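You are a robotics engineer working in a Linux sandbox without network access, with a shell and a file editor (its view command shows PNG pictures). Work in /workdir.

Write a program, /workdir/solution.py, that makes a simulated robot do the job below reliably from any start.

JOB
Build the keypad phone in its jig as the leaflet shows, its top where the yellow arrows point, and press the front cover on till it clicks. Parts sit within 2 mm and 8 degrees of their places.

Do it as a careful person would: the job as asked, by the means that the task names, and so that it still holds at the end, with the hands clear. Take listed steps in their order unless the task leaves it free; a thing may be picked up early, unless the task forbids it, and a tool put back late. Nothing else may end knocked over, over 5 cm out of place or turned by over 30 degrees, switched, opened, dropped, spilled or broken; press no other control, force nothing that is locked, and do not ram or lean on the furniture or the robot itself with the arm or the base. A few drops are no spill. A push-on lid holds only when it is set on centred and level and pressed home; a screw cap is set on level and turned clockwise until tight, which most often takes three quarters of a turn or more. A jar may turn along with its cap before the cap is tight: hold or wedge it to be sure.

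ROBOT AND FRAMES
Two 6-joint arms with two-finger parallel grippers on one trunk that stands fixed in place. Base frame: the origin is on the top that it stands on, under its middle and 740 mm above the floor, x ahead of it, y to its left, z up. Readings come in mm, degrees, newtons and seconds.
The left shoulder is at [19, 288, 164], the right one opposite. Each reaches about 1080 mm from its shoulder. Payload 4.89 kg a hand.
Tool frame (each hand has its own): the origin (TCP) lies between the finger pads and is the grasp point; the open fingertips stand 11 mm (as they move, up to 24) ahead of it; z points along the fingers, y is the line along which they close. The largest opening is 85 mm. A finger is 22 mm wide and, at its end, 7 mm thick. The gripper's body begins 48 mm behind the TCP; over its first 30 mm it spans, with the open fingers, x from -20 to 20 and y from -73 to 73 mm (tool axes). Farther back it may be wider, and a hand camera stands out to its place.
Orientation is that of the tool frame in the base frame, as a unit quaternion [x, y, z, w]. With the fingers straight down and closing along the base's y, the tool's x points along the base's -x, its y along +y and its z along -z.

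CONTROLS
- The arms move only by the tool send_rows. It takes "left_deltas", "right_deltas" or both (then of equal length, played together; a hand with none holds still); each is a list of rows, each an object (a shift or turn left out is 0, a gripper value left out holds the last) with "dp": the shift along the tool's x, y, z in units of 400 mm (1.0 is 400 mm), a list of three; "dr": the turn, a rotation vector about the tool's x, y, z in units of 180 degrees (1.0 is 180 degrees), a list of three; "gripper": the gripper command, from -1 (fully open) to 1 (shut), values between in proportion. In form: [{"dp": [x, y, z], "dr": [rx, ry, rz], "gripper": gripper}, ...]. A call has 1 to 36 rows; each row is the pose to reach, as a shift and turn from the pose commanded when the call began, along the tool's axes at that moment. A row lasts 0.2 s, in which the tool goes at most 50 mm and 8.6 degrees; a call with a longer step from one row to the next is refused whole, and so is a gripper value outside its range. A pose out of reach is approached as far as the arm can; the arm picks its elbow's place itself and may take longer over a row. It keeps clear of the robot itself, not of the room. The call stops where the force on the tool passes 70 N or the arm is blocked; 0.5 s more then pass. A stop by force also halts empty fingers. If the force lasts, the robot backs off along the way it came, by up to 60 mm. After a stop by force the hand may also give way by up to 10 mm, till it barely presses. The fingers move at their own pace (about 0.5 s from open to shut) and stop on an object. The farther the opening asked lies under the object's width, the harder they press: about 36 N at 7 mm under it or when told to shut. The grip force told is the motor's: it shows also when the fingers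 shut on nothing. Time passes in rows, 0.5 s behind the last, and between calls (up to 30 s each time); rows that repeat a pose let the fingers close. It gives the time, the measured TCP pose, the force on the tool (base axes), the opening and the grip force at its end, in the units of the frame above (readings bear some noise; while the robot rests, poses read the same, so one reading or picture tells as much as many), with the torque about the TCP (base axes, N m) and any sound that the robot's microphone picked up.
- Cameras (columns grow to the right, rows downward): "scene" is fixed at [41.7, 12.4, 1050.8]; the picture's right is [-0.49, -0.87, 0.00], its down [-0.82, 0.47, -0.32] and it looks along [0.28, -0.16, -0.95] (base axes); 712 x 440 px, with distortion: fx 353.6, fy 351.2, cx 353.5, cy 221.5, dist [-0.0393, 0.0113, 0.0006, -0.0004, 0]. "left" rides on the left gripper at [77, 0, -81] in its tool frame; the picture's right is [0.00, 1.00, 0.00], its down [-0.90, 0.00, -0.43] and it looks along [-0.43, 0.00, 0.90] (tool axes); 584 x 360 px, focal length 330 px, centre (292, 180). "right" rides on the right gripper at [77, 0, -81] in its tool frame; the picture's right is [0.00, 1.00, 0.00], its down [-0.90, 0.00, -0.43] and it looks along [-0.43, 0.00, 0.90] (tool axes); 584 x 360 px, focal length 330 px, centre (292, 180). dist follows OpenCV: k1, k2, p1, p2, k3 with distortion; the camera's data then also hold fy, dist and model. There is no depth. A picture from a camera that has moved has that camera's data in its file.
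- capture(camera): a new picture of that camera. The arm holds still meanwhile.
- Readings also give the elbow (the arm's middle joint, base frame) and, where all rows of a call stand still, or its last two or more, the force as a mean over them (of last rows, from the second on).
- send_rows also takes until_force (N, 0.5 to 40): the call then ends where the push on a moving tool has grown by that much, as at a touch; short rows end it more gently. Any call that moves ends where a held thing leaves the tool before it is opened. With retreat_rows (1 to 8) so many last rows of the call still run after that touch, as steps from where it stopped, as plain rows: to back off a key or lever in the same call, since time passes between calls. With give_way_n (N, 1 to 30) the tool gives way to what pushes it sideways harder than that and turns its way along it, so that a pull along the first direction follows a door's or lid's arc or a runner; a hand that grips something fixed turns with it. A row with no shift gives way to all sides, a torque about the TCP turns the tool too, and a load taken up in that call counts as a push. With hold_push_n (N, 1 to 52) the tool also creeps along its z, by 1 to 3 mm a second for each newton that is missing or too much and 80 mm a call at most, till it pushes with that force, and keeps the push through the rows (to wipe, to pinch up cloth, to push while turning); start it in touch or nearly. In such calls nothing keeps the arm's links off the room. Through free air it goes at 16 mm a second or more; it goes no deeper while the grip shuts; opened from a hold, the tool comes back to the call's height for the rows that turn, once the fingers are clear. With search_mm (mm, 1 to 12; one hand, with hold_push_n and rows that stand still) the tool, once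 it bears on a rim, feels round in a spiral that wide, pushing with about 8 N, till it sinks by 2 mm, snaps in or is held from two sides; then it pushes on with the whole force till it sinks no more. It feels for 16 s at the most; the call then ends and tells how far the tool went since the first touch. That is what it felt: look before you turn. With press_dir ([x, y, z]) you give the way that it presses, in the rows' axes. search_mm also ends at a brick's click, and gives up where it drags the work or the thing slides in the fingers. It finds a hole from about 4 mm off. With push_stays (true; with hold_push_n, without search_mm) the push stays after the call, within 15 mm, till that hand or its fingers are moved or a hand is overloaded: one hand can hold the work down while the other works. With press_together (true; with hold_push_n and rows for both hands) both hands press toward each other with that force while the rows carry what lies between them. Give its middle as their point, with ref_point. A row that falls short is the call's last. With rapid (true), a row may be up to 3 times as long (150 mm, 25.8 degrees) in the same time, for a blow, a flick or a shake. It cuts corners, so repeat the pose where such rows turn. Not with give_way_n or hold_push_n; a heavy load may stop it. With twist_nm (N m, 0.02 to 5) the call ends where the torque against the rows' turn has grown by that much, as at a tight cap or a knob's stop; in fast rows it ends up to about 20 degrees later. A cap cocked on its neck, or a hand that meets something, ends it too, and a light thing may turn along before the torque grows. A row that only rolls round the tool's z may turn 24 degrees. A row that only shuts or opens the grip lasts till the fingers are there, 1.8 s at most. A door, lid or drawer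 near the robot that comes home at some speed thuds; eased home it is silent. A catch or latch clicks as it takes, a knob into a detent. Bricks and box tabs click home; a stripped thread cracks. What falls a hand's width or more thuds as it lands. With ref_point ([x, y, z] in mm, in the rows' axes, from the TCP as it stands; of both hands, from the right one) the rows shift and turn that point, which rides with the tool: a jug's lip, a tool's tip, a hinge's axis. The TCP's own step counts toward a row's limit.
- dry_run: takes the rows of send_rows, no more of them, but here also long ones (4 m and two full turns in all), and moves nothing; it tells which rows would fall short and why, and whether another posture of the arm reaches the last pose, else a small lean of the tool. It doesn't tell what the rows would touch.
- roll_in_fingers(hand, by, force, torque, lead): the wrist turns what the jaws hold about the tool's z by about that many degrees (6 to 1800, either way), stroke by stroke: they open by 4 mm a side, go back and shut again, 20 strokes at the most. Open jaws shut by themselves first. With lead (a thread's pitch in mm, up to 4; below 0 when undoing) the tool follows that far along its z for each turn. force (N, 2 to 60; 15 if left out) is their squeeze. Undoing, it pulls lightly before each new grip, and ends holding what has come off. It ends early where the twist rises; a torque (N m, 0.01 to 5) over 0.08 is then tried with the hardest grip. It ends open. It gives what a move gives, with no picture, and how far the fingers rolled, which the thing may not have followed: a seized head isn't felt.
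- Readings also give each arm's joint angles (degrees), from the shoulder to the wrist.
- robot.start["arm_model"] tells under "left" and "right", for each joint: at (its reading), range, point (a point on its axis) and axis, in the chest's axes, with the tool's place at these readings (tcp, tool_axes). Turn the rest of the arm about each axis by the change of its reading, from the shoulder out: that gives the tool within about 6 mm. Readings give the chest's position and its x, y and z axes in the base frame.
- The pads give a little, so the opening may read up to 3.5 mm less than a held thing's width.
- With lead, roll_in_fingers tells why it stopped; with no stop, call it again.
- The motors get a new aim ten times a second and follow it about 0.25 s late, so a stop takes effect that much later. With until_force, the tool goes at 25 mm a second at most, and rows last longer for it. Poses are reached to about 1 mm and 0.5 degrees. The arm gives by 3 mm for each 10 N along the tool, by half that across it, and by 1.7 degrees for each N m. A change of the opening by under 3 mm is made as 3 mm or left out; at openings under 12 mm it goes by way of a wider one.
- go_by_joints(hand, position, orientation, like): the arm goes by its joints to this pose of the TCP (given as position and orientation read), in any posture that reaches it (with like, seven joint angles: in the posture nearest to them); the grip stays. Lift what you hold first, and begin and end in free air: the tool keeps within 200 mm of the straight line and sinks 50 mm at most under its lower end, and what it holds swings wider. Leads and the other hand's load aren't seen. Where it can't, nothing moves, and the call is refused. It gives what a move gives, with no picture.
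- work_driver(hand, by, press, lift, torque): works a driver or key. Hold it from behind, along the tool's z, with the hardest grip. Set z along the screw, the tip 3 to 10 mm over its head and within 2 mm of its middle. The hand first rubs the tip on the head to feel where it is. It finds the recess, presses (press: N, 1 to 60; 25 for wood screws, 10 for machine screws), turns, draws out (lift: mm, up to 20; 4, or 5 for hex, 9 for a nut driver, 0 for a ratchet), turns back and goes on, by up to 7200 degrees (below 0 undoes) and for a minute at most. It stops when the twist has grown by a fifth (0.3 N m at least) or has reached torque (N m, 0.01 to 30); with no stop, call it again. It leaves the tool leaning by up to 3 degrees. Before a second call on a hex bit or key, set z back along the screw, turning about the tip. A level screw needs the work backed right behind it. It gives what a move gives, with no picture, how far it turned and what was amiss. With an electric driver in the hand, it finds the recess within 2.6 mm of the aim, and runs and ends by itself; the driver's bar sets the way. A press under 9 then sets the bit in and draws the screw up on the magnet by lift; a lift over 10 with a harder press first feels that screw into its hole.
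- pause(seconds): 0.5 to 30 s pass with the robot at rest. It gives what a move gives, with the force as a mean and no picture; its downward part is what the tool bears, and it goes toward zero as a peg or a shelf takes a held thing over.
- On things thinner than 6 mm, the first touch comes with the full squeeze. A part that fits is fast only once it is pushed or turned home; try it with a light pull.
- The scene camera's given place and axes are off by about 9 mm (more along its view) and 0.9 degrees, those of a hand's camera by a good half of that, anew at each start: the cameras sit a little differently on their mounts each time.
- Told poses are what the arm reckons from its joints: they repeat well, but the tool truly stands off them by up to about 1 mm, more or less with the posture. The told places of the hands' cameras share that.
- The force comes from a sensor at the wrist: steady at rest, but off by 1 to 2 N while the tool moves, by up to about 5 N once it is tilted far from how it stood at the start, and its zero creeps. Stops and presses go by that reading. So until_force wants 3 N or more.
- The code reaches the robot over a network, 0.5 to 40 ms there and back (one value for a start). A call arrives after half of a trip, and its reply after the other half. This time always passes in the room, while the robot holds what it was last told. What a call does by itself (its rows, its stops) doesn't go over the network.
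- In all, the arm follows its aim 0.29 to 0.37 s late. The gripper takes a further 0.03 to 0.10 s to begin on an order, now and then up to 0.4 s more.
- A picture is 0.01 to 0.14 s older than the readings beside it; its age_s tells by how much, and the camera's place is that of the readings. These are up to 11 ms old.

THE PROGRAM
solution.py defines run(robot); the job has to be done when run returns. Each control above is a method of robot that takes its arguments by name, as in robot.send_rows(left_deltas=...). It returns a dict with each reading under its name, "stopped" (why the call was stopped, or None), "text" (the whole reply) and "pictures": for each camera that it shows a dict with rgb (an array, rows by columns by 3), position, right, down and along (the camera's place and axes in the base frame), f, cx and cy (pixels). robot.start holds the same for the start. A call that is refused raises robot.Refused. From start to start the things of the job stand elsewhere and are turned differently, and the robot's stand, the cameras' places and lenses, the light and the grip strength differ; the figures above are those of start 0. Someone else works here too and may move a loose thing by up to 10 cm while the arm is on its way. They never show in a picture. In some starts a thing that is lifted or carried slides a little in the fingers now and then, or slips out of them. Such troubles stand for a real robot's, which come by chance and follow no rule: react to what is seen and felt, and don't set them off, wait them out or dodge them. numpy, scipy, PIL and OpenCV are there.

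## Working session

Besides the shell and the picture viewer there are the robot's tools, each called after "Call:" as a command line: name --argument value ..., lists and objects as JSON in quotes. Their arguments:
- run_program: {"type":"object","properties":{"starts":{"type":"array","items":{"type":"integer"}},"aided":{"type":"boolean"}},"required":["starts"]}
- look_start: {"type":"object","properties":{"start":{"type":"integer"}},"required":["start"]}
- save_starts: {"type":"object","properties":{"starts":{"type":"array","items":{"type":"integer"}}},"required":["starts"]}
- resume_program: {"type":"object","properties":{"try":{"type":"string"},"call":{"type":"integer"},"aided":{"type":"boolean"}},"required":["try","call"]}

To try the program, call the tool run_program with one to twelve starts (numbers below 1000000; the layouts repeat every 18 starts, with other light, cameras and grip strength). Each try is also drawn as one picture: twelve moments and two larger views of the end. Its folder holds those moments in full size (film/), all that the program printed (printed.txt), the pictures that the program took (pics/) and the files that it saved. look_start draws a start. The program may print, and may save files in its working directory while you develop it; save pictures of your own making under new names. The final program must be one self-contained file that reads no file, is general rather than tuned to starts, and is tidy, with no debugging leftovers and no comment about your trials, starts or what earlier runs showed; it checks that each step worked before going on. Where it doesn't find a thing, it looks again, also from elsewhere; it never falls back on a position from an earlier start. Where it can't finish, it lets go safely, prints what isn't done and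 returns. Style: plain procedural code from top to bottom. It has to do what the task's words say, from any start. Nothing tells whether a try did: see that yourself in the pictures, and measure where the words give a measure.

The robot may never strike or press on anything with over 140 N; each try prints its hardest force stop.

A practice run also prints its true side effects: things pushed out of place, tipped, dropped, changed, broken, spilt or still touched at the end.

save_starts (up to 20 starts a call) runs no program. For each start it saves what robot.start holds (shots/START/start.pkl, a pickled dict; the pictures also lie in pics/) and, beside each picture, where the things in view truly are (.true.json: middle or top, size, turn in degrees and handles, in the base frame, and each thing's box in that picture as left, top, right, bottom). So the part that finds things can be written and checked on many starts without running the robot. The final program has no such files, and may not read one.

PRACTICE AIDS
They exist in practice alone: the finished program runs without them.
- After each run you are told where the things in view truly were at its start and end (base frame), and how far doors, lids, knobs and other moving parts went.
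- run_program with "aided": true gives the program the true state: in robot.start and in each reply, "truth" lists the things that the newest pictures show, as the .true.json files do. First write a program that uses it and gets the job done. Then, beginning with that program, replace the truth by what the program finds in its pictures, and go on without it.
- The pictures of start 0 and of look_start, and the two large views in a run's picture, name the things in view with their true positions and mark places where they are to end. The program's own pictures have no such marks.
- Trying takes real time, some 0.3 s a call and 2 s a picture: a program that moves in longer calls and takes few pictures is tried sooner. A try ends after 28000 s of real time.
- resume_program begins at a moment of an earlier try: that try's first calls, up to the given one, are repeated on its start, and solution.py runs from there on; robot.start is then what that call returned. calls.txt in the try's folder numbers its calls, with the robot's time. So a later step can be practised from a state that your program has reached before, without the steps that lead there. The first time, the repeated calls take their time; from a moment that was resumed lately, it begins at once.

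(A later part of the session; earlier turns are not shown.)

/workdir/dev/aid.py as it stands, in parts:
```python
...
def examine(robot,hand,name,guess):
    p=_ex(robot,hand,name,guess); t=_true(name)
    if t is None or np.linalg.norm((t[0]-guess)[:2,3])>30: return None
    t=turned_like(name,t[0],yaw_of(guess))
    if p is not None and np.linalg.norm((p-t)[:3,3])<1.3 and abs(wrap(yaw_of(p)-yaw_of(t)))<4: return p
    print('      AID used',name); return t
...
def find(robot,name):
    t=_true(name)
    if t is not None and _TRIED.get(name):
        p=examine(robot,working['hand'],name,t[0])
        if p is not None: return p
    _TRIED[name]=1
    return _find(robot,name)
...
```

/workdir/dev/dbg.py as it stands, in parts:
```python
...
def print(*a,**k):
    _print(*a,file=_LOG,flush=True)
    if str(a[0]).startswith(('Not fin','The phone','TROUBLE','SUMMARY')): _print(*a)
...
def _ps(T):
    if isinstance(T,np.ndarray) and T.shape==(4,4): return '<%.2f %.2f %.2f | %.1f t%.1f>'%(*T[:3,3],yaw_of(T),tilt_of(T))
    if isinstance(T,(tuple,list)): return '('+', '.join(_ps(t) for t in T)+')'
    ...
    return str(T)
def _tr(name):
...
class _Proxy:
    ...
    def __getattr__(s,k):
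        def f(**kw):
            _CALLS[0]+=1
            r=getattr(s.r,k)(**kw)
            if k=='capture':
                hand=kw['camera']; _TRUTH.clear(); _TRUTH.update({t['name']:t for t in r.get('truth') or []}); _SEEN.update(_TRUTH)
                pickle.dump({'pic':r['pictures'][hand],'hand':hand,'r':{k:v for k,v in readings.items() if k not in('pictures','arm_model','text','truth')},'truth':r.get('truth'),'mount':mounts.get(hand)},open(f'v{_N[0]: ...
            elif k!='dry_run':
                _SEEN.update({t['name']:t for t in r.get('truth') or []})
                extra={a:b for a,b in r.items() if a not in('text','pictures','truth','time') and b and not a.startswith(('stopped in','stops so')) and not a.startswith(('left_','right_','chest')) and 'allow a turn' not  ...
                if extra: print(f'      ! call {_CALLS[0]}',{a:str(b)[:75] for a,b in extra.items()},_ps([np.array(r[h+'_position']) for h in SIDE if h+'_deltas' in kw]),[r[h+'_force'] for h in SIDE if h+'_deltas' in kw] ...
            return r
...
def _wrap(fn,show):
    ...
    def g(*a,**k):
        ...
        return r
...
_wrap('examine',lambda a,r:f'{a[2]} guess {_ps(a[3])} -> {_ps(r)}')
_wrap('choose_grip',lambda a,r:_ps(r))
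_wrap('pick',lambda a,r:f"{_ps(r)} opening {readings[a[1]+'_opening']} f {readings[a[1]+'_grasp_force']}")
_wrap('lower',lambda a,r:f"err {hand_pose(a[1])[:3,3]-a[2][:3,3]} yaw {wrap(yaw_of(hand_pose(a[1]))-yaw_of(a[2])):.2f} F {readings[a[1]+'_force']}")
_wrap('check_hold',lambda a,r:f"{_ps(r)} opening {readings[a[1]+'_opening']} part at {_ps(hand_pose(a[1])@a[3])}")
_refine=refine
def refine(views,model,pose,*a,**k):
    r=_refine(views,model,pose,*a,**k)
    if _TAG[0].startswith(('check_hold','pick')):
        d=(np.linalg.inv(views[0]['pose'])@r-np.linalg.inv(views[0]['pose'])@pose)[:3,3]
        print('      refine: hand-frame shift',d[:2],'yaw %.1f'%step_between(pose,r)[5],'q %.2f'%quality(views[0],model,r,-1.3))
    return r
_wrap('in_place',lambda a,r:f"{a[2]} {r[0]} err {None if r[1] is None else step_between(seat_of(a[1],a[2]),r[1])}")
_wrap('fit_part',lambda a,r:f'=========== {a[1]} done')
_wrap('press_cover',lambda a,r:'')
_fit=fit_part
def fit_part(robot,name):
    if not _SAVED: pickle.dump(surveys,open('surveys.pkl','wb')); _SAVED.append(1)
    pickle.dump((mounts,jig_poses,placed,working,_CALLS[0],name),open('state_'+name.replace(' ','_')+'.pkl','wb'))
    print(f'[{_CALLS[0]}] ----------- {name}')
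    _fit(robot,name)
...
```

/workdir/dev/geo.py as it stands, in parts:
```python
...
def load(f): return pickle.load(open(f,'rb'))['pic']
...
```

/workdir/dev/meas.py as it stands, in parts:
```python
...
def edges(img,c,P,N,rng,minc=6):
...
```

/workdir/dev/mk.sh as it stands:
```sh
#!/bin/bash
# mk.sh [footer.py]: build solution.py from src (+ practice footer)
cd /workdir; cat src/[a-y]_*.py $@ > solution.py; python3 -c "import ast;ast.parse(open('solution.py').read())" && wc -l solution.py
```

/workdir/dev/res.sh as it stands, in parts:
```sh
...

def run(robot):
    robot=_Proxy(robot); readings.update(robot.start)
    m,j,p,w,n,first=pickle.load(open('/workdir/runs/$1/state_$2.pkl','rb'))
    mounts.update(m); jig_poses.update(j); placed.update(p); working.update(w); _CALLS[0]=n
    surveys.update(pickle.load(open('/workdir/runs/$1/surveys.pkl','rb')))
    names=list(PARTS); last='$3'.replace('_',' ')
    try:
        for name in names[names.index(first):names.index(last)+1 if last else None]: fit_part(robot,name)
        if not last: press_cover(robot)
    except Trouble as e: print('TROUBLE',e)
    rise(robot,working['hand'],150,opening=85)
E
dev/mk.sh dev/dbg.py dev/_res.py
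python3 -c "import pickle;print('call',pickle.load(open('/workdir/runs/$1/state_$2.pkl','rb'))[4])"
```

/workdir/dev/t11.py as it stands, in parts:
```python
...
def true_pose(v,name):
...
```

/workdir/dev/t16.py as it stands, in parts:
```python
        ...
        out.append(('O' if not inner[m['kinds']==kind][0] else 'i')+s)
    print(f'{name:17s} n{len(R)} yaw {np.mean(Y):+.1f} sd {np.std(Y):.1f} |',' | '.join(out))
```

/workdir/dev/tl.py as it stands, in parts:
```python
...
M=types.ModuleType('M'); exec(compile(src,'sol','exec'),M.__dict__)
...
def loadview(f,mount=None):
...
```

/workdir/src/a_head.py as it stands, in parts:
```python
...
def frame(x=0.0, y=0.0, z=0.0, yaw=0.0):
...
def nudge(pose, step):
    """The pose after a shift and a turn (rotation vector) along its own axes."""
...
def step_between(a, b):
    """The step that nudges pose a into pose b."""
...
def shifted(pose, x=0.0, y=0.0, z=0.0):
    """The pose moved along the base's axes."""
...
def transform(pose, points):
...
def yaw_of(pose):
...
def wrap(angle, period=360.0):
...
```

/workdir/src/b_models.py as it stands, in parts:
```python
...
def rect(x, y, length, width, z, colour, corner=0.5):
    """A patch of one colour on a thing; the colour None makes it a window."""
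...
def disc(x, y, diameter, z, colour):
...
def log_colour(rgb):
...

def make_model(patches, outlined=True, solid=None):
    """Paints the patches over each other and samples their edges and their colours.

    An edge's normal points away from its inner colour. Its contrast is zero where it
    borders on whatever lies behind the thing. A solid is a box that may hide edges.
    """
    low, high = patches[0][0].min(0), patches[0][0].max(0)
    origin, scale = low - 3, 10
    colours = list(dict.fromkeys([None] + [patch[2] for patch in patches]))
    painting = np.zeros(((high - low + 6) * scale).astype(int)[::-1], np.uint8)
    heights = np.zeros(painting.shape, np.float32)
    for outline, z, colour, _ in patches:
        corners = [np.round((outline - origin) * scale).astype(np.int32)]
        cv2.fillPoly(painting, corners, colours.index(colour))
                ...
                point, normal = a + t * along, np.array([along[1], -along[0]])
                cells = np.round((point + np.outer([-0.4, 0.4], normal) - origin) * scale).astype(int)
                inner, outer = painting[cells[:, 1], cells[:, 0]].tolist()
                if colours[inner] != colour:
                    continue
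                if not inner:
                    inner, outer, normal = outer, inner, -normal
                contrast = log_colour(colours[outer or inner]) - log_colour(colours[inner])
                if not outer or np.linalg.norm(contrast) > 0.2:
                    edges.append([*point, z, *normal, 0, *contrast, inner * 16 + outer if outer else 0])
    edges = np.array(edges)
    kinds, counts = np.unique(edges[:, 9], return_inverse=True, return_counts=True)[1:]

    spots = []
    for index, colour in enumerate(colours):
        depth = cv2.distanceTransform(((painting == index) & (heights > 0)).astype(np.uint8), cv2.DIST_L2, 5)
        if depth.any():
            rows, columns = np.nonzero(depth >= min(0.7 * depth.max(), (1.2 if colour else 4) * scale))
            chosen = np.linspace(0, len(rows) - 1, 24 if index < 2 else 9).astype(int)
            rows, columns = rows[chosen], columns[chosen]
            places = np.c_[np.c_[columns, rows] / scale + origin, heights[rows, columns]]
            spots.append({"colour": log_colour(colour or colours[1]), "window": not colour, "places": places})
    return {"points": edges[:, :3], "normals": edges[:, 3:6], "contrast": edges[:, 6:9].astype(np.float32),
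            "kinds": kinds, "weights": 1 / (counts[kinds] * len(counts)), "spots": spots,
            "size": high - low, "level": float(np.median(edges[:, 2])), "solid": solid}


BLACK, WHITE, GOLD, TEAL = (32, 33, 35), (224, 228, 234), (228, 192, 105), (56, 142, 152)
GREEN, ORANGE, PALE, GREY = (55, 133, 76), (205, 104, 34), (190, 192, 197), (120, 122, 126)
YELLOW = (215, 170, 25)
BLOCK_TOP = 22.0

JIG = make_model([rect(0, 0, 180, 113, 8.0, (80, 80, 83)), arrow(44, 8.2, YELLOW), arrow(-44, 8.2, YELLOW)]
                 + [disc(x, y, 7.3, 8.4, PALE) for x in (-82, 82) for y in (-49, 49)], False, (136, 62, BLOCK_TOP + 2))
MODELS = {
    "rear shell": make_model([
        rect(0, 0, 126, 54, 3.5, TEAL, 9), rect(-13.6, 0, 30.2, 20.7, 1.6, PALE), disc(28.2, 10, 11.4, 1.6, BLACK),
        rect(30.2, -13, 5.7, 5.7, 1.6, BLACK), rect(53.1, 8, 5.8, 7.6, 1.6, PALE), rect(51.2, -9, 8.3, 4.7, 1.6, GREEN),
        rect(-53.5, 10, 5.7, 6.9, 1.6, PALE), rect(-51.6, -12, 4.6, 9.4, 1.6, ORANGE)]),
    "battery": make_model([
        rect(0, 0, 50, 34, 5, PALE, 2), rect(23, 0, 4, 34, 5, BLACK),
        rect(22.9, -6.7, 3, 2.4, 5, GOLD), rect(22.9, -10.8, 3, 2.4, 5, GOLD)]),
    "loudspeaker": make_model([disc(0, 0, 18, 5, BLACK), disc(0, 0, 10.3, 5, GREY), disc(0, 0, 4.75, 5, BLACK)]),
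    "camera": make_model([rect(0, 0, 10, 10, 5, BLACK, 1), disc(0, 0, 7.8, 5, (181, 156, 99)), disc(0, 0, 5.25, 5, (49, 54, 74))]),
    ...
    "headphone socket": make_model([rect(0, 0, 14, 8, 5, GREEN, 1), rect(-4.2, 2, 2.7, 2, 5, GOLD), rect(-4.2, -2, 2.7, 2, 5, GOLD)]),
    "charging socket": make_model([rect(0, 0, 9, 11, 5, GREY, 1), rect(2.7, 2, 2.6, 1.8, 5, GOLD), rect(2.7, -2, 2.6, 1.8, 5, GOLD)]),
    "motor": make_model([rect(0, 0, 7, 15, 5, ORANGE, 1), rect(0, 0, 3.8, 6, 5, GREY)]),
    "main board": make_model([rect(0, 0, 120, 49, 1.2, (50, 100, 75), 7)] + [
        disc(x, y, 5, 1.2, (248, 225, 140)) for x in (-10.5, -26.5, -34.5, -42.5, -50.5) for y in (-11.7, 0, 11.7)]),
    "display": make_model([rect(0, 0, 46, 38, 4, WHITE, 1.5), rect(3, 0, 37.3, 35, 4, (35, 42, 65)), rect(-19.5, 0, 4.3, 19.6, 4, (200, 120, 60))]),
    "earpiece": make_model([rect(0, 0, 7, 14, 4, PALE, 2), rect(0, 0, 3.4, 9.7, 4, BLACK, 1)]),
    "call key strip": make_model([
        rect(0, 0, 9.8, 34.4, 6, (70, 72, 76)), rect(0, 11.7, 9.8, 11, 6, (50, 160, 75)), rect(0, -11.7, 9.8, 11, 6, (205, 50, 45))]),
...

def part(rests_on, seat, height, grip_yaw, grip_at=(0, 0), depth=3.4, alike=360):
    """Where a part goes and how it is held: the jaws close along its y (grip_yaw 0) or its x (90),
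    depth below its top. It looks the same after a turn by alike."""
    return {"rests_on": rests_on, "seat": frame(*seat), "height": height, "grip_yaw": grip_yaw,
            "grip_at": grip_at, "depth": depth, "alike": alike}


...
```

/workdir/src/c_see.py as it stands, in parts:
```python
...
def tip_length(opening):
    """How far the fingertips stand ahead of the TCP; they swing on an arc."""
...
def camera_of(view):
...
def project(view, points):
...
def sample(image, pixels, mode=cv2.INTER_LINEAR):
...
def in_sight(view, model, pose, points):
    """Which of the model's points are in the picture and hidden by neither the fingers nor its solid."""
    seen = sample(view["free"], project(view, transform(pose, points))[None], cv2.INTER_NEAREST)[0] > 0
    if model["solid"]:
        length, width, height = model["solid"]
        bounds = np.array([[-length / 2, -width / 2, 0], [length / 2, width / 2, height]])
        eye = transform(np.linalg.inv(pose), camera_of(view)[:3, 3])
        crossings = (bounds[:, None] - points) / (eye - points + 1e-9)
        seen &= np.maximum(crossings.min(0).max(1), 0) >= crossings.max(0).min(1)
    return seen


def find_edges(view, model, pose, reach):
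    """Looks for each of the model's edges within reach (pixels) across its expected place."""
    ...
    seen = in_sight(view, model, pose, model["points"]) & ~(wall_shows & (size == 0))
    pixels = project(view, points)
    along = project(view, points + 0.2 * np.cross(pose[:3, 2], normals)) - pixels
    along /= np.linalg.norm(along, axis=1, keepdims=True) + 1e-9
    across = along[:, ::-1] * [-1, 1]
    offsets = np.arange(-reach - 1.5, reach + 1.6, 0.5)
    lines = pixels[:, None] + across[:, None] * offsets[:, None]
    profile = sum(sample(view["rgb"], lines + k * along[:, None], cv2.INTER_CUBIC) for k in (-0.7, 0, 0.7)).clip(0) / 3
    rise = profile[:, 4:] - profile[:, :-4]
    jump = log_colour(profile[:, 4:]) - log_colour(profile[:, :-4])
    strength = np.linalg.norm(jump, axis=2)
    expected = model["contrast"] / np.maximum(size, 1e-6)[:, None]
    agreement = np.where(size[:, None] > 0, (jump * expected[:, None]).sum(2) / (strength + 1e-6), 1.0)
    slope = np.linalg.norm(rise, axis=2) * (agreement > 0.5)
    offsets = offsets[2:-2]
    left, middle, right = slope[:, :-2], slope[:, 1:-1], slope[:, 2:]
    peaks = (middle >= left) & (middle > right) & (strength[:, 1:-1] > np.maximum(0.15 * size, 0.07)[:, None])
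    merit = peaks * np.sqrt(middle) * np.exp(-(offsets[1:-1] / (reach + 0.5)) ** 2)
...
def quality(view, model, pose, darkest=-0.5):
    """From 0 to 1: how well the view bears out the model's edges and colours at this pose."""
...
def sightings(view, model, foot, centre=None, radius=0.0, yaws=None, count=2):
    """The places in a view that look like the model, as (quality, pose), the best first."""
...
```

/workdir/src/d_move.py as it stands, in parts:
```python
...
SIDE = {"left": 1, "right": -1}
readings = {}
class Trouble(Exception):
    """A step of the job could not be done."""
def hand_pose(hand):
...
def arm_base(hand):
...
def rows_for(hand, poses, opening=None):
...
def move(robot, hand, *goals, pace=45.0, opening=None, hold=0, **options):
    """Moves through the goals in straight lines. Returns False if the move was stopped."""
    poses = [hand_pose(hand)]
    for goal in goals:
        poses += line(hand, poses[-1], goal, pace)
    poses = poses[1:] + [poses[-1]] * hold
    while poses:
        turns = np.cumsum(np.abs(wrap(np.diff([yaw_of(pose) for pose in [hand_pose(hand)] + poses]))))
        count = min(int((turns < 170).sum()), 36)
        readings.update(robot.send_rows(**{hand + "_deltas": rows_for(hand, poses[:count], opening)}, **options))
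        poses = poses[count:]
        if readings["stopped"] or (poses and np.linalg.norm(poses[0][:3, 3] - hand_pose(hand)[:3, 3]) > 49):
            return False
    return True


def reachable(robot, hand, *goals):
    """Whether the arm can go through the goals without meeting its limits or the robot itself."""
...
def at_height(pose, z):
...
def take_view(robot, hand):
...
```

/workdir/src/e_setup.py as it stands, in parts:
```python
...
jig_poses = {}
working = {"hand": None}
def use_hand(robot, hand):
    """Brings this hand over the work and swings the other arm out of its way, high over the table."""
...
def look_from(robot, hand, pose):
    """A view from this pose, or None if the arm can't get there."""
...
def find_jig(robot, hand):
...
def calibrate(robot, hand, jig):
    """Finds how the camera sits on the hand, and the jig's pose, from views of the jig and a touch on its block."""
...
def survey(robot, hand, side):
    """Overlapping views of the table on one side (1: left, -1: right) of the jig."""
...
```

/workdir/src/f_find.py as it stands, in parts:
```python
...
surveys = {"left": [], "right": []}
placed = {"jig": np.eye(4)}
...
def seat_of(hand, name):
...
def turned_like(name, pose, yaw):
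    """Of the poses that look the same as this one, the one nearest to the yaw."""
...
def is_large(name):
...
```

```bash
cd /workdir/dev && cat > t17.py <<'E1'
from tl import *
import sys
for run in sorted(glob.glob(sys.argv[1])):
    m,j,p,w,n,_=pickle.load(open(sorted(glob.glob(run+'/state_*.pkl'),key=lambda f:pickle.load(open(f,'rb'))[4])[-1],'rb'))
    out=[]
    for f in sorted(glob.glob(run+'/v*_check_hold-*.pkl')):
        v=loadview(f); J=j[v['hand']]
        r=M.refine([v],M.JIG,J); e=M.find_edges(v,M.JIG,r,1.5)
        c=v['pose'].copy(); c[:3,:3]=np.eye(3); c[2,3]=24
        d=(r@np.linalg.inv(J)@c-c)[:2,3]
        s=M.refine([v],M.MODELS['rear shell'],J@p['rear shell']); ds=(s@np.linalg.inv(J@p['rear shell'])@c-c)[:2,3]
        nm=f.split('-')[-1][:4]
        out.append(f"{nm} {d[0]:+.1f},{d[1]:+.1f}"+(f"/{ds[0]:+.1f},{ds[1]:+.1f}" if nm in('batt','loud','came','torc','head','char','moto') else ''))
    print(run[-8:],' | '.join(out))
E1
python3 t17.py '../runs/021*'
```

```text
1_start0 rear -0.1,+0.1 | batt -0.2,-0.0/-0.1,-0.4 | loud +0.3,+0.1/-0.3,+0.1 | came -0.2,-0.1/-0.4,+0.2 | torc -0.2,+0.0/+0.1,+0.5 | head -0.1,-0.0/+0.4,+0.4 | char -0.0,-0.2/-0.7,+0.5 | moto +0.4,-0.1/-0.1,+0.6 | main -0.1,+0.1 | disp +0.1,+0.1
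1_start1 rear +0.1,-0.1 | batt -0.1,+0.0/+0.3,-0.1 | loud +0.1,-0.1/-0.2,-0.1 | came +0.1,-0.1/+0.4,-0.3 | torc +0.2,-0.1/+0.1,-0.4 | head +0.2,-0.0/+0.9,-0.8 | char +0.1,-0.2/-0.4,-0.7 | moto +0.0,-0.1/-0.2,-0.5 | main -0.1,-0.1 | disp +0.2,+0.2 | earp +0.0,+0.1 | call +0.1,-0.2 | keyp +0.2,-0.0 | keyp +0.1,+0.2 | keyp -0.1,+0.1 | keyp +0.2,+0.0
_start11 rear -0.1,+0.2 | batt +0.1,+0.0/+0.6,-0.1 | loud +0.1,-0.1/-0.1,+0.1 | came -0.1,+0.0/+0.3,+0.4 | torc -0.1,-0.2/+0.6,-0.1 | head -0.0,-0.1/+0.6,+0.0 | char -0.2,+0.3/-0.6,+0.7 | moto -0.2,+0.2/-0.7,+0.6
_start17 rear -0.1,+0.0 | batt -0.1,-0.1/+0.1,-0.3 | loud +0.4,-0.2/+0.4,-0.5 | came -0.1,+0.0/+0.1,-0.8 | torc +0.1,+0.1/-0.0,-0.7 | head +0.1,-0.0/-0.3,-1.0 | char +0.2,+0.3/+0.1,+0.9 | moto +0.0,+0.0/-0.3,+0.5 | main +0.0,+0.0 | disp -0.2,+0.1 | disp -0.1,-0.0 | disp -0.1,-0.1
1_start3 rear +0.0,+0.2 | batt -0.1,+0.1/+0.1,+0.1 | loud +0.4,-0.1/+0.2,-0.2 | came -0.3,-0.0/-0.1,+0.0 | torc -0.1,-0.3/+0.2,-0.2 | head -0.2,-0.2/+0.1,-0.2 | char -0.2,+0.3/-0.1,+0.3 | moto -0.1,+0.2/+0.0,+0.3 | main +0.0,+0.0 | disp +0.1,-0.1 | earp +0.2,-0.1 | call -0.2,-0.2 | keyp -0.1,+0.2 | keyp -0.1,-0.0 | fron +0.0,+0.3
1_start6 rear -0.1,+0.1 | batt -0.1,-0.0/+0.2,-0.2 | loud -0.1,-0.1/-0.2,-0.4 | came -0.2,-0.2/-0.0,-0.8 | torc -0.1,+0.0/+0.0,-0.6 | head -0.2,-0.0/+0.7,-0.6 | char -0.0,+0.2/-0.2,+0.1 | moto -0.2,-0.0/-0.5,+0.2 | main +0.0,-0.1 | disp +0.1,+0.1 | earp +0.1,+0.2 | call -0.2,+0.1 | keyp -0.0,+0.0 | keyp -0.0,+0.1 | fron -0.1,+0.3
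```

```bash
cd /workdir && cp -r src src_v21 && python3 - <<'E1'
import re
def sub(f,a,b):
    s=open(f).read(); assert s.count(a)==1,(f,a,s.count(a)); open(f,'w').write(s.replace(a,b))
B='src/b_models.py'; C='src/c_see.py'
sub(B,'def make_model(patches, outlined=True, solid=None):','def make_model(patches, outlined=True, glossy=False, solids=()):')
sub(B,'''    borders on whatever lies behind the thing. A solid is a box that may hide edges.
''','''    borders on whatever lies behind the thing. On a glossy thing only hues count.
    Solids are boxes, given by two corners, that may hide edges.
''')
sub(B,'''                if not outer or np.linalg.norm(contrast) > 0.2:
''','''                contrast -= glossy * contrast.mean()
                if not outer and z == patches[0][1] and outline is patches[0][0]:
                    point = point - BEVEL * normal
                if not outer or np.linalg.norm(contrast) > 0.2:
''')
sub(B,"if not outer and z == patches[0][1] and outline is patches[0][0]:","if outline is patches[0][0]:")
sub(B,'''            spots.append({"colour": log_colour(colour or colours[1]), "window": not colour, "places": places})
''','''            spots.append({"colour": log_colour(colour or colours[1]), "window": not colour, "places": places})

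    face = cv2.erode((painting > 0).astype(np.uint8), np.ones((9, 9), np.uint8))
    pitch = 4 if face.shape[1] < 300 else 8
    rows, columns = np.array(np.nonzero(face[::pitch, ::pitch])) * pitch
''')
sub(B,'''            "size": high - low, "level": float(np.median(edges[:, 2])), "solid": solid}''','''            "face": np.c_[np.c_[columns, rows] / scale + origin, heights[rows, columns]],
            "size": high - low, "level": float(np.median(edges[:, 2])), "glossy": glossy, "solids": list(solids)}''')
sub(B,'BLOCK_TOP = 22.0','BLOCK_TOP, BEVEL = 22.0, 0.2')
sub(B,'''for y in (-49, 49)], False, (136, 62, BLOCK_TOP + 2))''','''for y in (-49, 49)],
                 outlined=False, solids=[np.array([[-68, -31, 0], [68, 31, BLOCK_TOP + 2]])])''')
s=open(B).read()
a=s.index('    "rear shell": make_model(['); b=s.index('    "loudspeaker": make_model')
s=s[:a]+'''    "rear shell": make_model([
        rect(0, 0, 126.4, 54.4, 3.5, TEAL, 9), rect(-14, 0, 30, 20.5, 1.6, PALE), disc(28, 10, 11.2, 1.6, BLACK),
        rect(30, -13, 5.6, 5.6, 1.6, BLACK), rect(53, 8, 5.6, 7.4, 1.6, PALE), rect(51, -9, 8.2, 4.6, 1.6, GREEN),
        rect(-54, 10, 5.6, 6.8, 1.6, PALE), rect(-52, -12, 4.4, 9.3, 1.6, ORANGE)]),
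    "battery": make_model([
        rect(0, 0, 50, 34, 5, PALE, 2), rect(22.85, 0, 4.3, 34, 5, BLACK),
        rect(22.8, -6.7, 2.7, 2.2, 5, GOLD), rect(22.8, -10.7, 2.7, 2.2, 5, GOLD)]),
'''+s[b:]
s=s.replace('rect(0, 0, 126.4, 54.4, 3.5','rect(0, 0, 126, 54, 3.5')
s=re.sub(r'    "charging socket": make_model\(.*\n','''    "charging socket": make_model([
        rect(0, 0, 9, 11, 5, (135, 137, 140), 1), rect(2.8, 2.05, 2.7, 2, 5, BRASS), rect(2.8, -2.05, 2.7, 2, 5, BRASS)], glossy=True),
''',s)
s=s.replace('YELLOW = (215, 170, 25)','YELLOW, BRASS = (215, 170, 25), (165, 138, 75)')
s=s.replace('rect(3, 0, 37.3, 35, 4, (35, 42, 65)), rect(-19.5, 0, 4.3, 19.6, 4,','rect(3, 0, 37.6, 35.5, 4, (35, 42, 65)), rect(-19.6, 0, 4.4, 19.7, 4,')
a=s.index('def part(')
s=s[:a]+'''def part(rests_on, seat, height, grip_yaw, depth, grip_at=(0, 0), feel_at=(0, 0), alike=360):
    """Where a part goes and how it is held: the jaws close along its y (grip_yaw 0) or its x (90), depth
    below its top; grip_at and feel_at keep the fingers off the shell's pins. It looks the same turned by alike."""
    return {"rests_on": rests_on, "seat": frame(*seat), "height": height, "grip_yaw": grip_yaw,
            "depth": depth, "grip_at": grip_at, "feel_at": feel_at, "alike": alike}


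# In the leaflet's order.
PARTS = {
    "rear shell": part("jig", (0, 0, BLOCK_TOP), 4.6, 0, 5.5),
    "battery": part("rear shell", (-14, 0, 1.6), 5, 90, 3.7),
    "loudspeaker": part("rear shell", (28, 10, 1.6), 5, 0, 3.7, alike=1),
    "camera": part("rear shell", (30, -13, 1.6), 5, 90, 3.7, alike=90),
    "torch": part("rear shell", (53, 8, 1.6), 5, 90, 3.7, (0, -3), (0, -5.5)),
    "headphone socket": part("rear shell", (51, -9, 1.6), 5, 90, 3.7, (0, -2), (0, 6.5)),
    "charging socket": part("rear shell", (-54, 10, 1.6), 5, 90, 3.7),
    "motor": part("rear shell", (-52, -12, 1.6), 5, 90, 3.7, alike=180),
    "main board": part("rear shell", (0, 0, 7.3), 3.0, 0, 4.8),
    "display": part("main board", (23, 0, 1.2), 4, 0, 3.6),
    "earpiece": part("main board", (54, 0, 1.2), 4, 0, 3.6, (4.5, 0), alike=180),
    "call key strip": part("main board", (-10.5, 0, 1.2), 6, 0, 3.7, (-2, 0)),
    "keypad": part("main board", (-38.5, 0, 1.2), 6, 0, 3.7, (-5, 0)),
    "front cover": part("rear shell", (0, 0, 3.5), 10.3, 0, 6.0),
}

'''
open(B,'w').write(s)
sub(C,'''    if model["solid"]:
        length, width, height = model["solid"]
        bounds = np.array([[-length / 2, -width / 2, 0], [length / 2, width / 2, height]])
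        eye = transform(np.linalg.inv(pose), camera_of(view)[:3, 3])
        crossings = (bounds[:, None] - points) / (eye - points + 1e-9)
''','''    eye = transform(np.linalg.inv(pose), camera_of(view)[:3, 3])
    for corners in model["solids"]:
        crossings = (corners[:, None] - points) / (eye - points + 1e-9)
''')
sub(C,"nor its solid.","nor its solids.")
sub(C,'''    rise = profile[:, 4:] - profile[:, :-4]
''','''    if model["glossy"]:
        profile[size > 0] *= 128 / (profile[size > 0].mean(2, keepdims=True) + 1)
    rise = profile[:, 4:] - profile[:, :-4]
''')
E1
cd dev && python3 t16.py rear_shell battery charging_socket display && cat > t18.py <<'E1'
# examine offline: pairs of views -> error vs truth
from t11 import *
import sys
for name in [n.replace('_',' ') for n in sys.argv[2:]] or list(M.MODELS):
    model=M.MODELS[name]; out=[];Q=[]
    for run in sorted(glob.glob(sys.argv[1])):
        for tag in('examine',):
            fs=sorted(glob.glob(f"{run}/v*_{tag}-{name.replace(' ','_')}.pkl"))
            for a,b in zip(fs,fs[1:]):
                if int(b.split('/v')[1][:3])!=int(a.split('/v')[1][:3])+1: continue
                vs=[loadview(a),loadview(b)]; g,t=true_pose(vs[0],name)
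                if g is None or t['tilt']>0 or np.linalg.norm((vs[0]['pose']-vs[1]['pose'])[:3,3])<40: continue
                hs=[M.sightings(v,model,g[2,3],g[:3,3],25) for v in vs]
                if not all(hs): out.append('none'); continue
                p=M.refine(vs,model,hs[0][0][1],M.LEVEL,(6,4,2.5,1.5)); d=M.step_between(g,M.turned_like(name,p,M.yaw_of(g)))
                q=np.mean([M.quality(v,model,p) for v in vs]); Q.append([*d[[0,1,2,5]],q,min(h[0][0] for h in hs)])
    Q=np.array(Q); print(f'{name:17s}',len(Q),out,'mean',Q.mean(0),'sd',Q.std(0)[:4],'minq',Q.min(0)[4:],'maxyaw %.0f'%abs(Q[:,3]).max())
E1
python3 t18.py '../runs/02[01]*'
```

```text
rear shell        n50 yaw +0.2 sd 0.3 | O -0.14   -   +0.16 +0.14 | i +0.10 +0.08 +0.05 +0.05 | i +0.08 +0.18 +0.12 +0.13 | i -0.02 +0.16 +0.08 +0.05 | i +0.06 -0.03 -0.01 -0.02
battery           n48 yaw +0.1 sd 0.4 | O -0.00 -0.09 +0.03   -   | i   -   +0.01   -     -   | i -0.03 -0.07 -0.01 -0.01
charging socket   n52 yaw +2.2 sd 1.7 | O -0.04 -0.31 -0.26   -   | i -0.15 -0.15 -0.06 -0.05
display           n38 yaw +0.0 sd 0.3 | O -0.85   -   +0.07 +0.04 | i -0.05 -0.08 +0.02 +0.04 | i -0.04 +0.02 +0.04 +0.03
rear shell        20 [] mean [-0.2   0.06  0.04  0.19  0.83  0.83] sd [0.31 0.4  0.17 0.28] minq [0.79 0.77] maxyaw 1
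battery           19 [] mean [-0.34 -0.19 -0.09  0.05  0.88  0.87] sd [0.51 0.41 0.27 0.39] minq [0.81 0.8 ] maxyaw 1
loudspeaker       17 [] mean [-0.33  0.09  0.09  0.09  0.9   0.91] sd [0.38 0.4  0.48 0.28] minq [0.82 0.79] maxyaw 0
camera            19 [] mean [-0.28  0.09 -0.03 -0.03  0.77  0.77] sd [0.39 0.41 0.41 0.88] minq [0.6  0.59] maxyaw 2
torch             21 [] mean [-0.23 -0.09  0.17  0.03  0.87  0.86] sd [0.37 0.6  0.46 0.46] minq [0.76 0.72] maxyaw 1
headphone socket  16 [] mean [-0.36 -0.03  0.16 -0.62  0.86  0.85] sd [0.44 0.37 0.34 0.76] minq [0.78 0.72] maxyaw 2
charging socket   21 [] mean [-0.54  0.21 -0.4   1.92  0.86  0.83] sd [0.32 0.55 0.44 0.88] minq [0.79 0.75] maxyaw 4
motor             13 [] mean [-0.27 -0.05 -0.14  0.3   0.89  0.89] sd [0.41 0.41 0.43 0.37] minq [0.78 0.78] maxyaw 1
main board        10 [] mean [-0.28 -0.13  0.22  0.16  0.8   0.79] sd [0.56 0.31 0.27 0.23] minq [0.77 0.75] maxyaw 1
display           14 [] mean [-0.46 -0.01 -0.21  0.06  0.69  0.67] sd [0.49 0.38 0.67 0.23] minq [0.64 0.55] maxyaw 0
earpiece          7 [] mean [-0.18 -0.01 -0.2   0.23  0.82  0.79] sd [0.41 0.48 0.86 0.69] minq [0.68 0.69] maxyaw 2
call key strip    5 [] mean [-0.26  0.37 -0.23 -0.27  0.79  0.76] sd [0.42 0.4  0.5  0.52] minq [0.76 0.7 ] maxyaw 1
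keypad            5 [] mean [ 0.13  0.08  0.38 -0.25  0.75  0.74] sd [0.36 0.36 0.6  0.35] minq [0.66 0.63] maxyaw 1
front cover       4 [] mean [-0.03  0.04 -0.07  0.1   0.85  0.87] sd [0.46 0.11 0.27 0.34] minq [0.78 0.84] maxyaw 0
```

```bash
cd /workdir && python3 - <<'E1'
def sub(f,a,b):
    s=open(f).read(); assert s.count(a)==1,(f,a,s.count(a)); open(f,'w').write(s.replace(a,b))
sub('src/b_models.py','''    "display": make_model([rect(0, 0, 46, 38, 4, WHITE, 1.5), rect(3, 0, 37.6, 35.5, 4, (35, 42, 65)), rect(-19.6, 0, 4.4, 19.7, 4, (200, 120, 60))]),''',
'''    "display": make_model([
        rect(0, 0, 46, 38, 4, WHITE), rect(3, 0, 37.6, 35.5, 4, (35, 42, 65), 1.5), rect(-19.6, 0, 4.4, 19.7, 4, (200, 120, 60))],
        outlined=False),''')
E1
cat > src/g_handle.py <<'E1'
# ---------------------------------------------------------------- handling parts

def width_of(name, grip):
    return MODELS[name]["size"][0 if grip[0] % 180 else 1]


def is_direct(name, grip):
    """Whether the part can be seated with this grip."""
    return grip[1] == 0 and (grip[0] - PARTS[name]["grip_yaw"]) % 180 == 0


def fingers_at(place, grip, opening):
    """The hand's pose with its fingertips at this place; of a leaning hand, the pads' lower corners."""
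    yaw, lean = grip
    return nudge(frame(*place, yaw), [0, 0, 0, 0, lean, 0]) @ frame(-11 * np.sign(lean), 0, tip_length(opening))


def gripping(name, grip):
    """The hand's pose in the part's frame for a grip, which is a yaw and a lean."""
    part = PARTS[name]
    at, depth = part["grip_at"], part["depth"]
    if not is_direct(name, grip):
        at, depth = (0, 0), max(min(part["height"] - 0.5, 4.5), depth)
    return fingers_at((*at, part["height"] - depth), grip, width_of(name, grip) - 1)


def choose_grip(robot, hand, name, pose):
    """The first grip that the arm can reach."""
    for lean in (0, 15, -15, 30, 45):
        for turn in (0, 180, 90, 270):
            grip = PARTS[name]["grip_yaw"] + turn, lean
            goal = pose @ gripping(name, grip)
            if width_of(name, grip) < 70 and reachable(robot, hand, at_height(hand_pose(hand), 80), at_height(goal, 80), goal):
                return grip
    raise Trouble(f"the {name} is out of reach")


def untilted(hand, goal):
    """The goal, but with the slight tilt that the hand has now: correcting that would shift the fingers."""
    pose = frame(yaw=wrap(yaw_of(goal) - yaw_of(hand_pose(hand)))) @ hand_pose(hand)
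    pose[:3, 3] = goal[:3, 3]
    return pose


def off_side(hand, goal, amount, height):
    """A pose over the goal and a little to one side, round the arm's base."""
    out = goal[:2, 3] - arm_base(hand)
    aside = np.array([-out[1], out[0]]) / np.linalg.norm(out) * amount
    return shifted(goal, *aside, height) @ frame(yaw=-0.5 * amount)


def over(hand, goal):
    return hand_pose(hand)[2, 3] - goal[2, 3]


def lower(robot, hand, goal, clear):
    """Lines the hand up at the height clear over the goal, always from off_side so that the joints' play
    stays taken up, then comes straight down till it is there or touches something."""
    for _ in range(5):
        way = off_side(hand, goal, 1.5, clear + 4), shifted(goal, z=clear)
        if not move(robot, hand, *[untilted(hand, pose) for pose in way], hold=2, until_force=5):
            return
        if np.linalg.norm((hand_pose(hand) - goal)[:2, 3]) < 0.3:
            break
    for _ in range(3):
        down = shifted(hand_pose(hand), z=-max(over(hand, goal), 0.6))
        if not move(robot, hand, down, pace=3, hold=2, until_force=5) or over(hand, goal) < 0.35:
            return


def set_jaws(robot, hand, opening):
    rows = rows_for(hand, [hand_pose(hand)] * 3, opening)
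    readings.update(robot.send_rows(**{hand + "_deltas": rows}))
    return readings[hand + "_opening"]


def rise(robot, hand, z, **options):
    return move(robot, hand, at_height(hand_pose(hand), max(z, hand_pose(hand)[2, 3])), **options)


def let_go(robot, hand):
    """Opens the jaws just enough, so as to touch nothing beside the part, and lifts the hand."""
    set_jaws(robot, hand, readings[hand + "_opening"] + 3.3)
    rise(robot, hand, hand_pose(hand)[2, 3] + 12, pace=5)


def feeling(name, grip):
    """The hand's pose in the part's frame, and its opening, with both fingertips on the part's top."""
    opening = max(width_of(name, grip) - 12, 1)
    at = PARTS[name]["feel_at"] if is_direct(name, grip) else (0, 0)
    return fingers_at((*at, PARTS[name]["height"]), grip, opening), opening


def feel_top(robot, hand, name, pose, grip):
    """Sets the fingertips on the part. Returns how much higher it lies than the pose says, or None if none is met."""
    tips, opening = feeling(name, grip)
    goal = pose @ tips
    if np.abs(step_between(hand_pose(hand), goal) * [1, 1, 0, 1, 1, 1]).max() > 9:
        rise(robot, hand, 65)
        move(robot, hand, at_height(goal, max(65, goal[2, 3] + 12)), shifted(goal, z=12), opening=opening, hold=1)
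    else:
        move(robot, hand, shifted(goal, z=9), opening=opening, hold=3)
    if move(robot, hand, untilted(hand, shifted(goal, z=4)), pace=3, hold=1, until_force=5):
        if move(robot, hand, at_height(hand_pose(hand), goal[2, 3] - 4.5), pace=0.8, until_force=4):
            return None
    return over(hand, goal)


def pick(robot, hand, name, pose, grip):
    """Takes hold of the part. Returns its pose in the hand's frame, or None if it wasn't caught."""
    model, width = MODELS[name], width_of(name, grip)
    higher = feel_top(robot, hand, name, pose, grip)
    if higher is None or higher > 2.5:
        return None
    pose = shifted(pose, z=higher)
    rise(robot, hand, hand_pose(hand)[2, 3] + 6)
    move(robot, hand, off_side(hand, pose @ gripping(name, grip), 2.4, 14), opening=width + 9, hold=3)
    view = take_view(robot, hand)
    pose = refine([view], model, pose)
    if quality(view, model, pose) < 0.35:
        return None
    goal = pose @ gripping(name, grip)
    lower(robot, hand, goal, 5)
    if over(hand, goal) > 1.2 or abs(set_jaws(robot, hand, width - 5) - width) > 2 or readings["stopped"]:
        let_go(robot, hand)
        return None
    # The pads square and centre the part; only its place along them is as it was seen.
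    return np.linalg.inv(nudge(gripping(name, grip), step_between(goal, hand_pose(hand)) * [1, 0, 1, 0, 1, 0]))


def has_slid(name, held, before, after):
    """Whether the held part shows at another place between the fingers in the second view than in the first."""
    model = MODELS[name]
    face = model["face"][in_sight(before, model, before["pose"] @ held, model["face"])]
    looks = []
    for view, slides in ((before, np.zeros(1)), (after, np.arange(-5, 5.1, 0.25))):
        logs = log_colour(view["rgb"])
        logs = cv2.GaussianBlur(logs, (0, 0), 0.7) - cv2.GaussianBlur(logs, (0, 0), 4)
        places = transform(view["pose"], transform(held, face) + np.outer(slides, [1, 0, 0])[:, None])
        look = sample(logs, project(view, places))
        look = (look - look.mean(1, keepdims=True)).reshape(len(slides), -1)
        looks.append(look / np.linalg.norm(look, axis=1, keepdims=True))
    match = looks[1] @ looks[0][0]
    working["slide"] = slides[match.argmax()], match.max()
    return abs(slides[match.argmax()]) > 0.8 or match.max() < 0.3


def carry(robot, hand, held, target, clearance):
    """Brings the held part over the target, its foot at the height clearance. Returns False if it was lost."""
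    above = off_side(hand, target @ np.linalg.inv(held), 2.4, clearance - target[2, 3])
    return rise(robot, hand, above[2, 3], pace=12) and move(robot, hand, above, pace=25, hold=2)


def press_home(robot, hand, name, pose, grip):
    """Feels whether the part has sunk into its seat. If not, rubs it toward the seat and round in small circles."""
    seat = seat_of(hand, name)
    higher = feel_top(robot, hand, name, at_height(pose, seat[2, 3]), grip)
    for radius in (2.0, 3.0):
        if higher is None or not 0.7 < higher < 5:
            break
        middle = untilted(hand, at_height(seat @ feeling(name, grip)[0], hand_pose(hand)[2, 3]))
        circle = [shifted(middle, radius * np.cos(a), radius * np.sin(a)) for a in np.radians(np.arange(0, 541, 30))]
        move(robot, hand, middle, *circle, middle, pace=1.7, hold_push_n=4)
        rise(robot, hand, hand_pose(hand)[2, 3] + 5)
        higher = feel_top(robot, hand, name, seat, grip)
    rise(robot, hand, hand_pose(hand)[2, 3] + 6)
    return higher is not None and abs(higher) < 0.7


E1
cat > src/h_job.py <<'E1'
# ---------------------------------------------------------------- the job

def look_at_support(robot, hand, name):
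    """Measures anew where the part lies that this one goes onto; it has some play in its own seat."""
    support = PARTS[name]["rests_on"]
    if support == "jig" or name == "front cover":
        return
    seat = seat_of(hand, name)
    view = look_from(robot, hand, at_height(seat, 80) @ frame(yaw=PARTS[name]["grip_yaw"]))
    if view:
        pose = refine([view], MODELS[support], jig_poses[hand] @ placed[support], [1, 1, 0, 0, 0, 1], (3, 2, 1.5))
        placed[support] = np.linalg.inv(jig_poses[hand]) @ pose


def note_placed(hand, name, pose):
    part, size = PARTS[name], MODELS[name]["size"]
    pose = frame(*pose[:2, 3], seat_of(hand, name)[2, 3], yaw_of(pose))
    placed[name] = np.linalg.inv(jig_poses[hand]) @ pose
    if part["rests_on"] in MODELS:
        MODELS[part["rests_on"]]["solids"].append(transform(part["seat"], [[*-size / 2 - 1, -1], [*size / 2 + 1, part["height"]]]))


def lies_near(hand, name, pose, distance, angle):
    error = step_between(seat_of(hand, name), turned_like(name, pose, yaw_of(seat_of(hand, name))))
    return np.linalg.norm(error[:2]) < distance and abs(error[5]) < angle


def fit_part(robot, name):
    """Finds the part and sets it into its seat; whatever goes wrong on the way, it starts again from a look."""
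    pose = None
    for attempt in range(6):
        look_at_support(robot, working["hand"], name)
        if pose is None:
            pose = find(robot, name)
        hand = working["hand"]
        if attempt == 0 and PARTS[name]["alike"] == 360:
            working["kit_yaw"] = yaw_of(pose)
        spare = working.setdefault(name if is_large(name) else hand, frame(*pose[:3, 3], yaw_of(pose)))
        working.setdefault(hand, spare)
        grip = choose_grip(robot, hand, name, pose)
        held = pick(robot, hand, name, pose, grip)
        if held is None:
            pose = examine(robot, hand, name, pose)
            continue
        first_view = take_view(robot, hand)
        seat = seat_of(hand, name)
        spare = frame(*spare[:3, 3], yaw_of(pose))
        clearance = seat[2, 3] + 14
        if is_direct(name, grip) and carry(robot, hand, held, seat, clearance):
            if not has_slid(name, held, first_view, take_view(robot, hand)):
                lower(robot, hand, shifted(seat @ np.linalg.inv(held), z=-0.2), 5)
                let_go(robot, hand)
                sunk = name == "front cover" or press_home(robot, hand, name, seat, grip)
                pose = examine(robot, hand, name, seat)
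                if not sunk and pose is not None and lies_near(hand, name, pose, 5, 15):
                    sunk = press_home(robot, hand, name, pose, grip)
                    pose = examine(robot, hand, name, seat)
                if sunk and pose is not None and lies_near(hand, name, pose, 1.9, 9):
                    note_placed(hand, name, pose)
                    return
                continue
        pose = None
        if readings[hand + "_opening"] > width_of(name, grip) - 3.5 and carry(robot, hand, held, spare, clearance):
            lower(robot, hand, shifted(spare @ np.linalg.inv(held), z=-3), 6)
            let_go(robot, hand)
            pose = examine(robot, hand, name, spare)
    raise Trouble(f"the {name} could not be seated")


def press_cover(robot):
    """Presses on the cover's two long sides, beside the keys, until it clicks."""
    hand, name = working["hand"], "front cover"
    for force in (30, 42):
        if feel_top(robot, hand, name, seat_of(hand, name), (0, 0)) is None:
            break
        move(robot, hand, hand_pose(hand), hold=14, hold_push_n=force)
        clicked = readings.get("heard")
        rise(robot, hand, hand_pose(hand)[2, 3] + 15, pace=5)
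        if clicked:
            return
    raise Trouble("the front cover did not click")


def run(robot):
    readings.update(robot.start)
    working.update(hand=None, kit_yaw=0.0)
    try:
        jig = None
        for hand in SIDE:
            use_hand(robot, hand)
            calibrate(robot, hand, find_jig(robot, hand) if jig is None else jig)
            jig = jig_poses[hand]
            surveys[hand] = survey(robot, hand, -SIDE[hand])
        for name in PARTS:
            fit_part(robot, name)
        press_cover(robot)
        print("The phone is built and its cover has clicked home.")
    except (Trouble, robot.Refused) as trouble:
        print(f"Not finished: {trouble}. Still to be fitted: {[name for name in PARTS if name not in placed]}")
    if working["hand"]:
        rise(robot, working["hand"], 150)
E1
python3 - <<'E1'
def sub(f,a,b):
    s=open(f).read(); assert s.count(a)==1,(f,a,s.count(a)); open(f,'w').write(s.replace(a,b))
sub('/workdir/src/d_move.py','''        readings.update(robot.send_rows(**{hand + "_deltas": rows_for(hand, poses[:count], opening)}, **options))
''','''        readings.pop("heard", None)
        readings.update(robot.send_rows(**{hand + "_deltas": rows_for(hand, poses[:count], opening)}, **options))
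''')
D='/workdir/dev/dbg.py'
s=open(D).read()
a=s.index("_wrap('choose_grip'"); b=s.index("_wrap('fit_part'")
s=s[:a]+'''_wrap('choose_grip',lambda a,r:_ps(r))
_wrap('pick',lambda a,r:f"{_ps(r)} opening {readings[a[1]+'_opening']} f {readings[a[1]+'_grasp_force']}")
_wrap('lower',lambda a,r:f"err {hand_pose(a[1])[:3,3]-a[2][:3,3]} yaw {wrap(yaw_of(hand_pose(a[1]))-yaw_of(a[2])):.2f} F {readings[a[1]+'_force']}")
_wrap('has_slid',lambda a,r:f"{r} {_ps(working['slide'])} opening {readings[a[2]['hand']+'_opening']} at {_ps(a[3]['pose']@a[1])}"+_tr(a[0]))
_wrap('feel_top',lambda a,r:f"{a[2]} {_ps(r)} F {readings[a[1]+'_force']}"+_tr(a[2]))
_wrap('press_home',lambda a,r:f"{a[2]} {r}")
_wrap('look_at_support',lambda a,r:_ps(placed[PARTS[a[2]]['rests_on']]))
_wrap('note_placed',lambda a,r:f"{a[1]} err {step_between(seat_of(a[0],a[1]),turned_like(a[1],a[2],0))}")
_refine=refine
def refine(views,model,pose,*a,**k):
    r=_refine(views,model,pose,*a,**k)
    if _TAG[0].startswith(('pick')):
        d=(np.linalg.inv(views[0]['pose'])@r-np.linalg.inv(views[0]['pose'])@pose)[:3,3]
        print('      refine: hand-frame shift',d[:2],'yaw %.1f'%step_between(pose,r)[5],'q %.2f'%quality(views[0],model,r))
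    return r
'''+s[b:]
s=s.replace("pickle.dump((mounts,jig_poses,placed,working,_CALLS[0],name),","pickle.dump((mounts,jig_poses,placed,working,_CALLS[0],name,{k:m['solids'] for k,m in MODELS.items()}),")
s=s.replace("_SEEN.update({t['name']:t for t in r.get('truth') or []})\n                extra","_TRUTH.update({t['name']:t for t in r.get('truth') or []}); _SEEN.update(_TRUTH)\n                extra")
s=s.replace("if extra: print(","if 'changed by as much' in str(extra.get('stopped')): extra.pop('stopped')\n                if extra: print(")
open(D,'w').write(s)
R='/workdir/dev/res.sh'
s=open(R).read()
s=s.replace("m,j,p,w,n,first=pickle.load(open('/workdir/runs/$1/state_$2.pkl','rb'))","m,j,p,w,n,first,sol=pickle.load(open('/workdir/runs/$1/state_$2.pkl','rb'))\n    for k in sol: MODELS[k]['solids']=sol[k]").replace("150,opening=85)","150)").replace("dev/mk.sh dev/dbg.py dev/_res.py","dev/mk.sh dev/dbg.py $4 dev/_res.py")
open(R,'w').write(s)
E1
dev/mk.sh dev/dbg.py
```

```text
1036 solution.py
```

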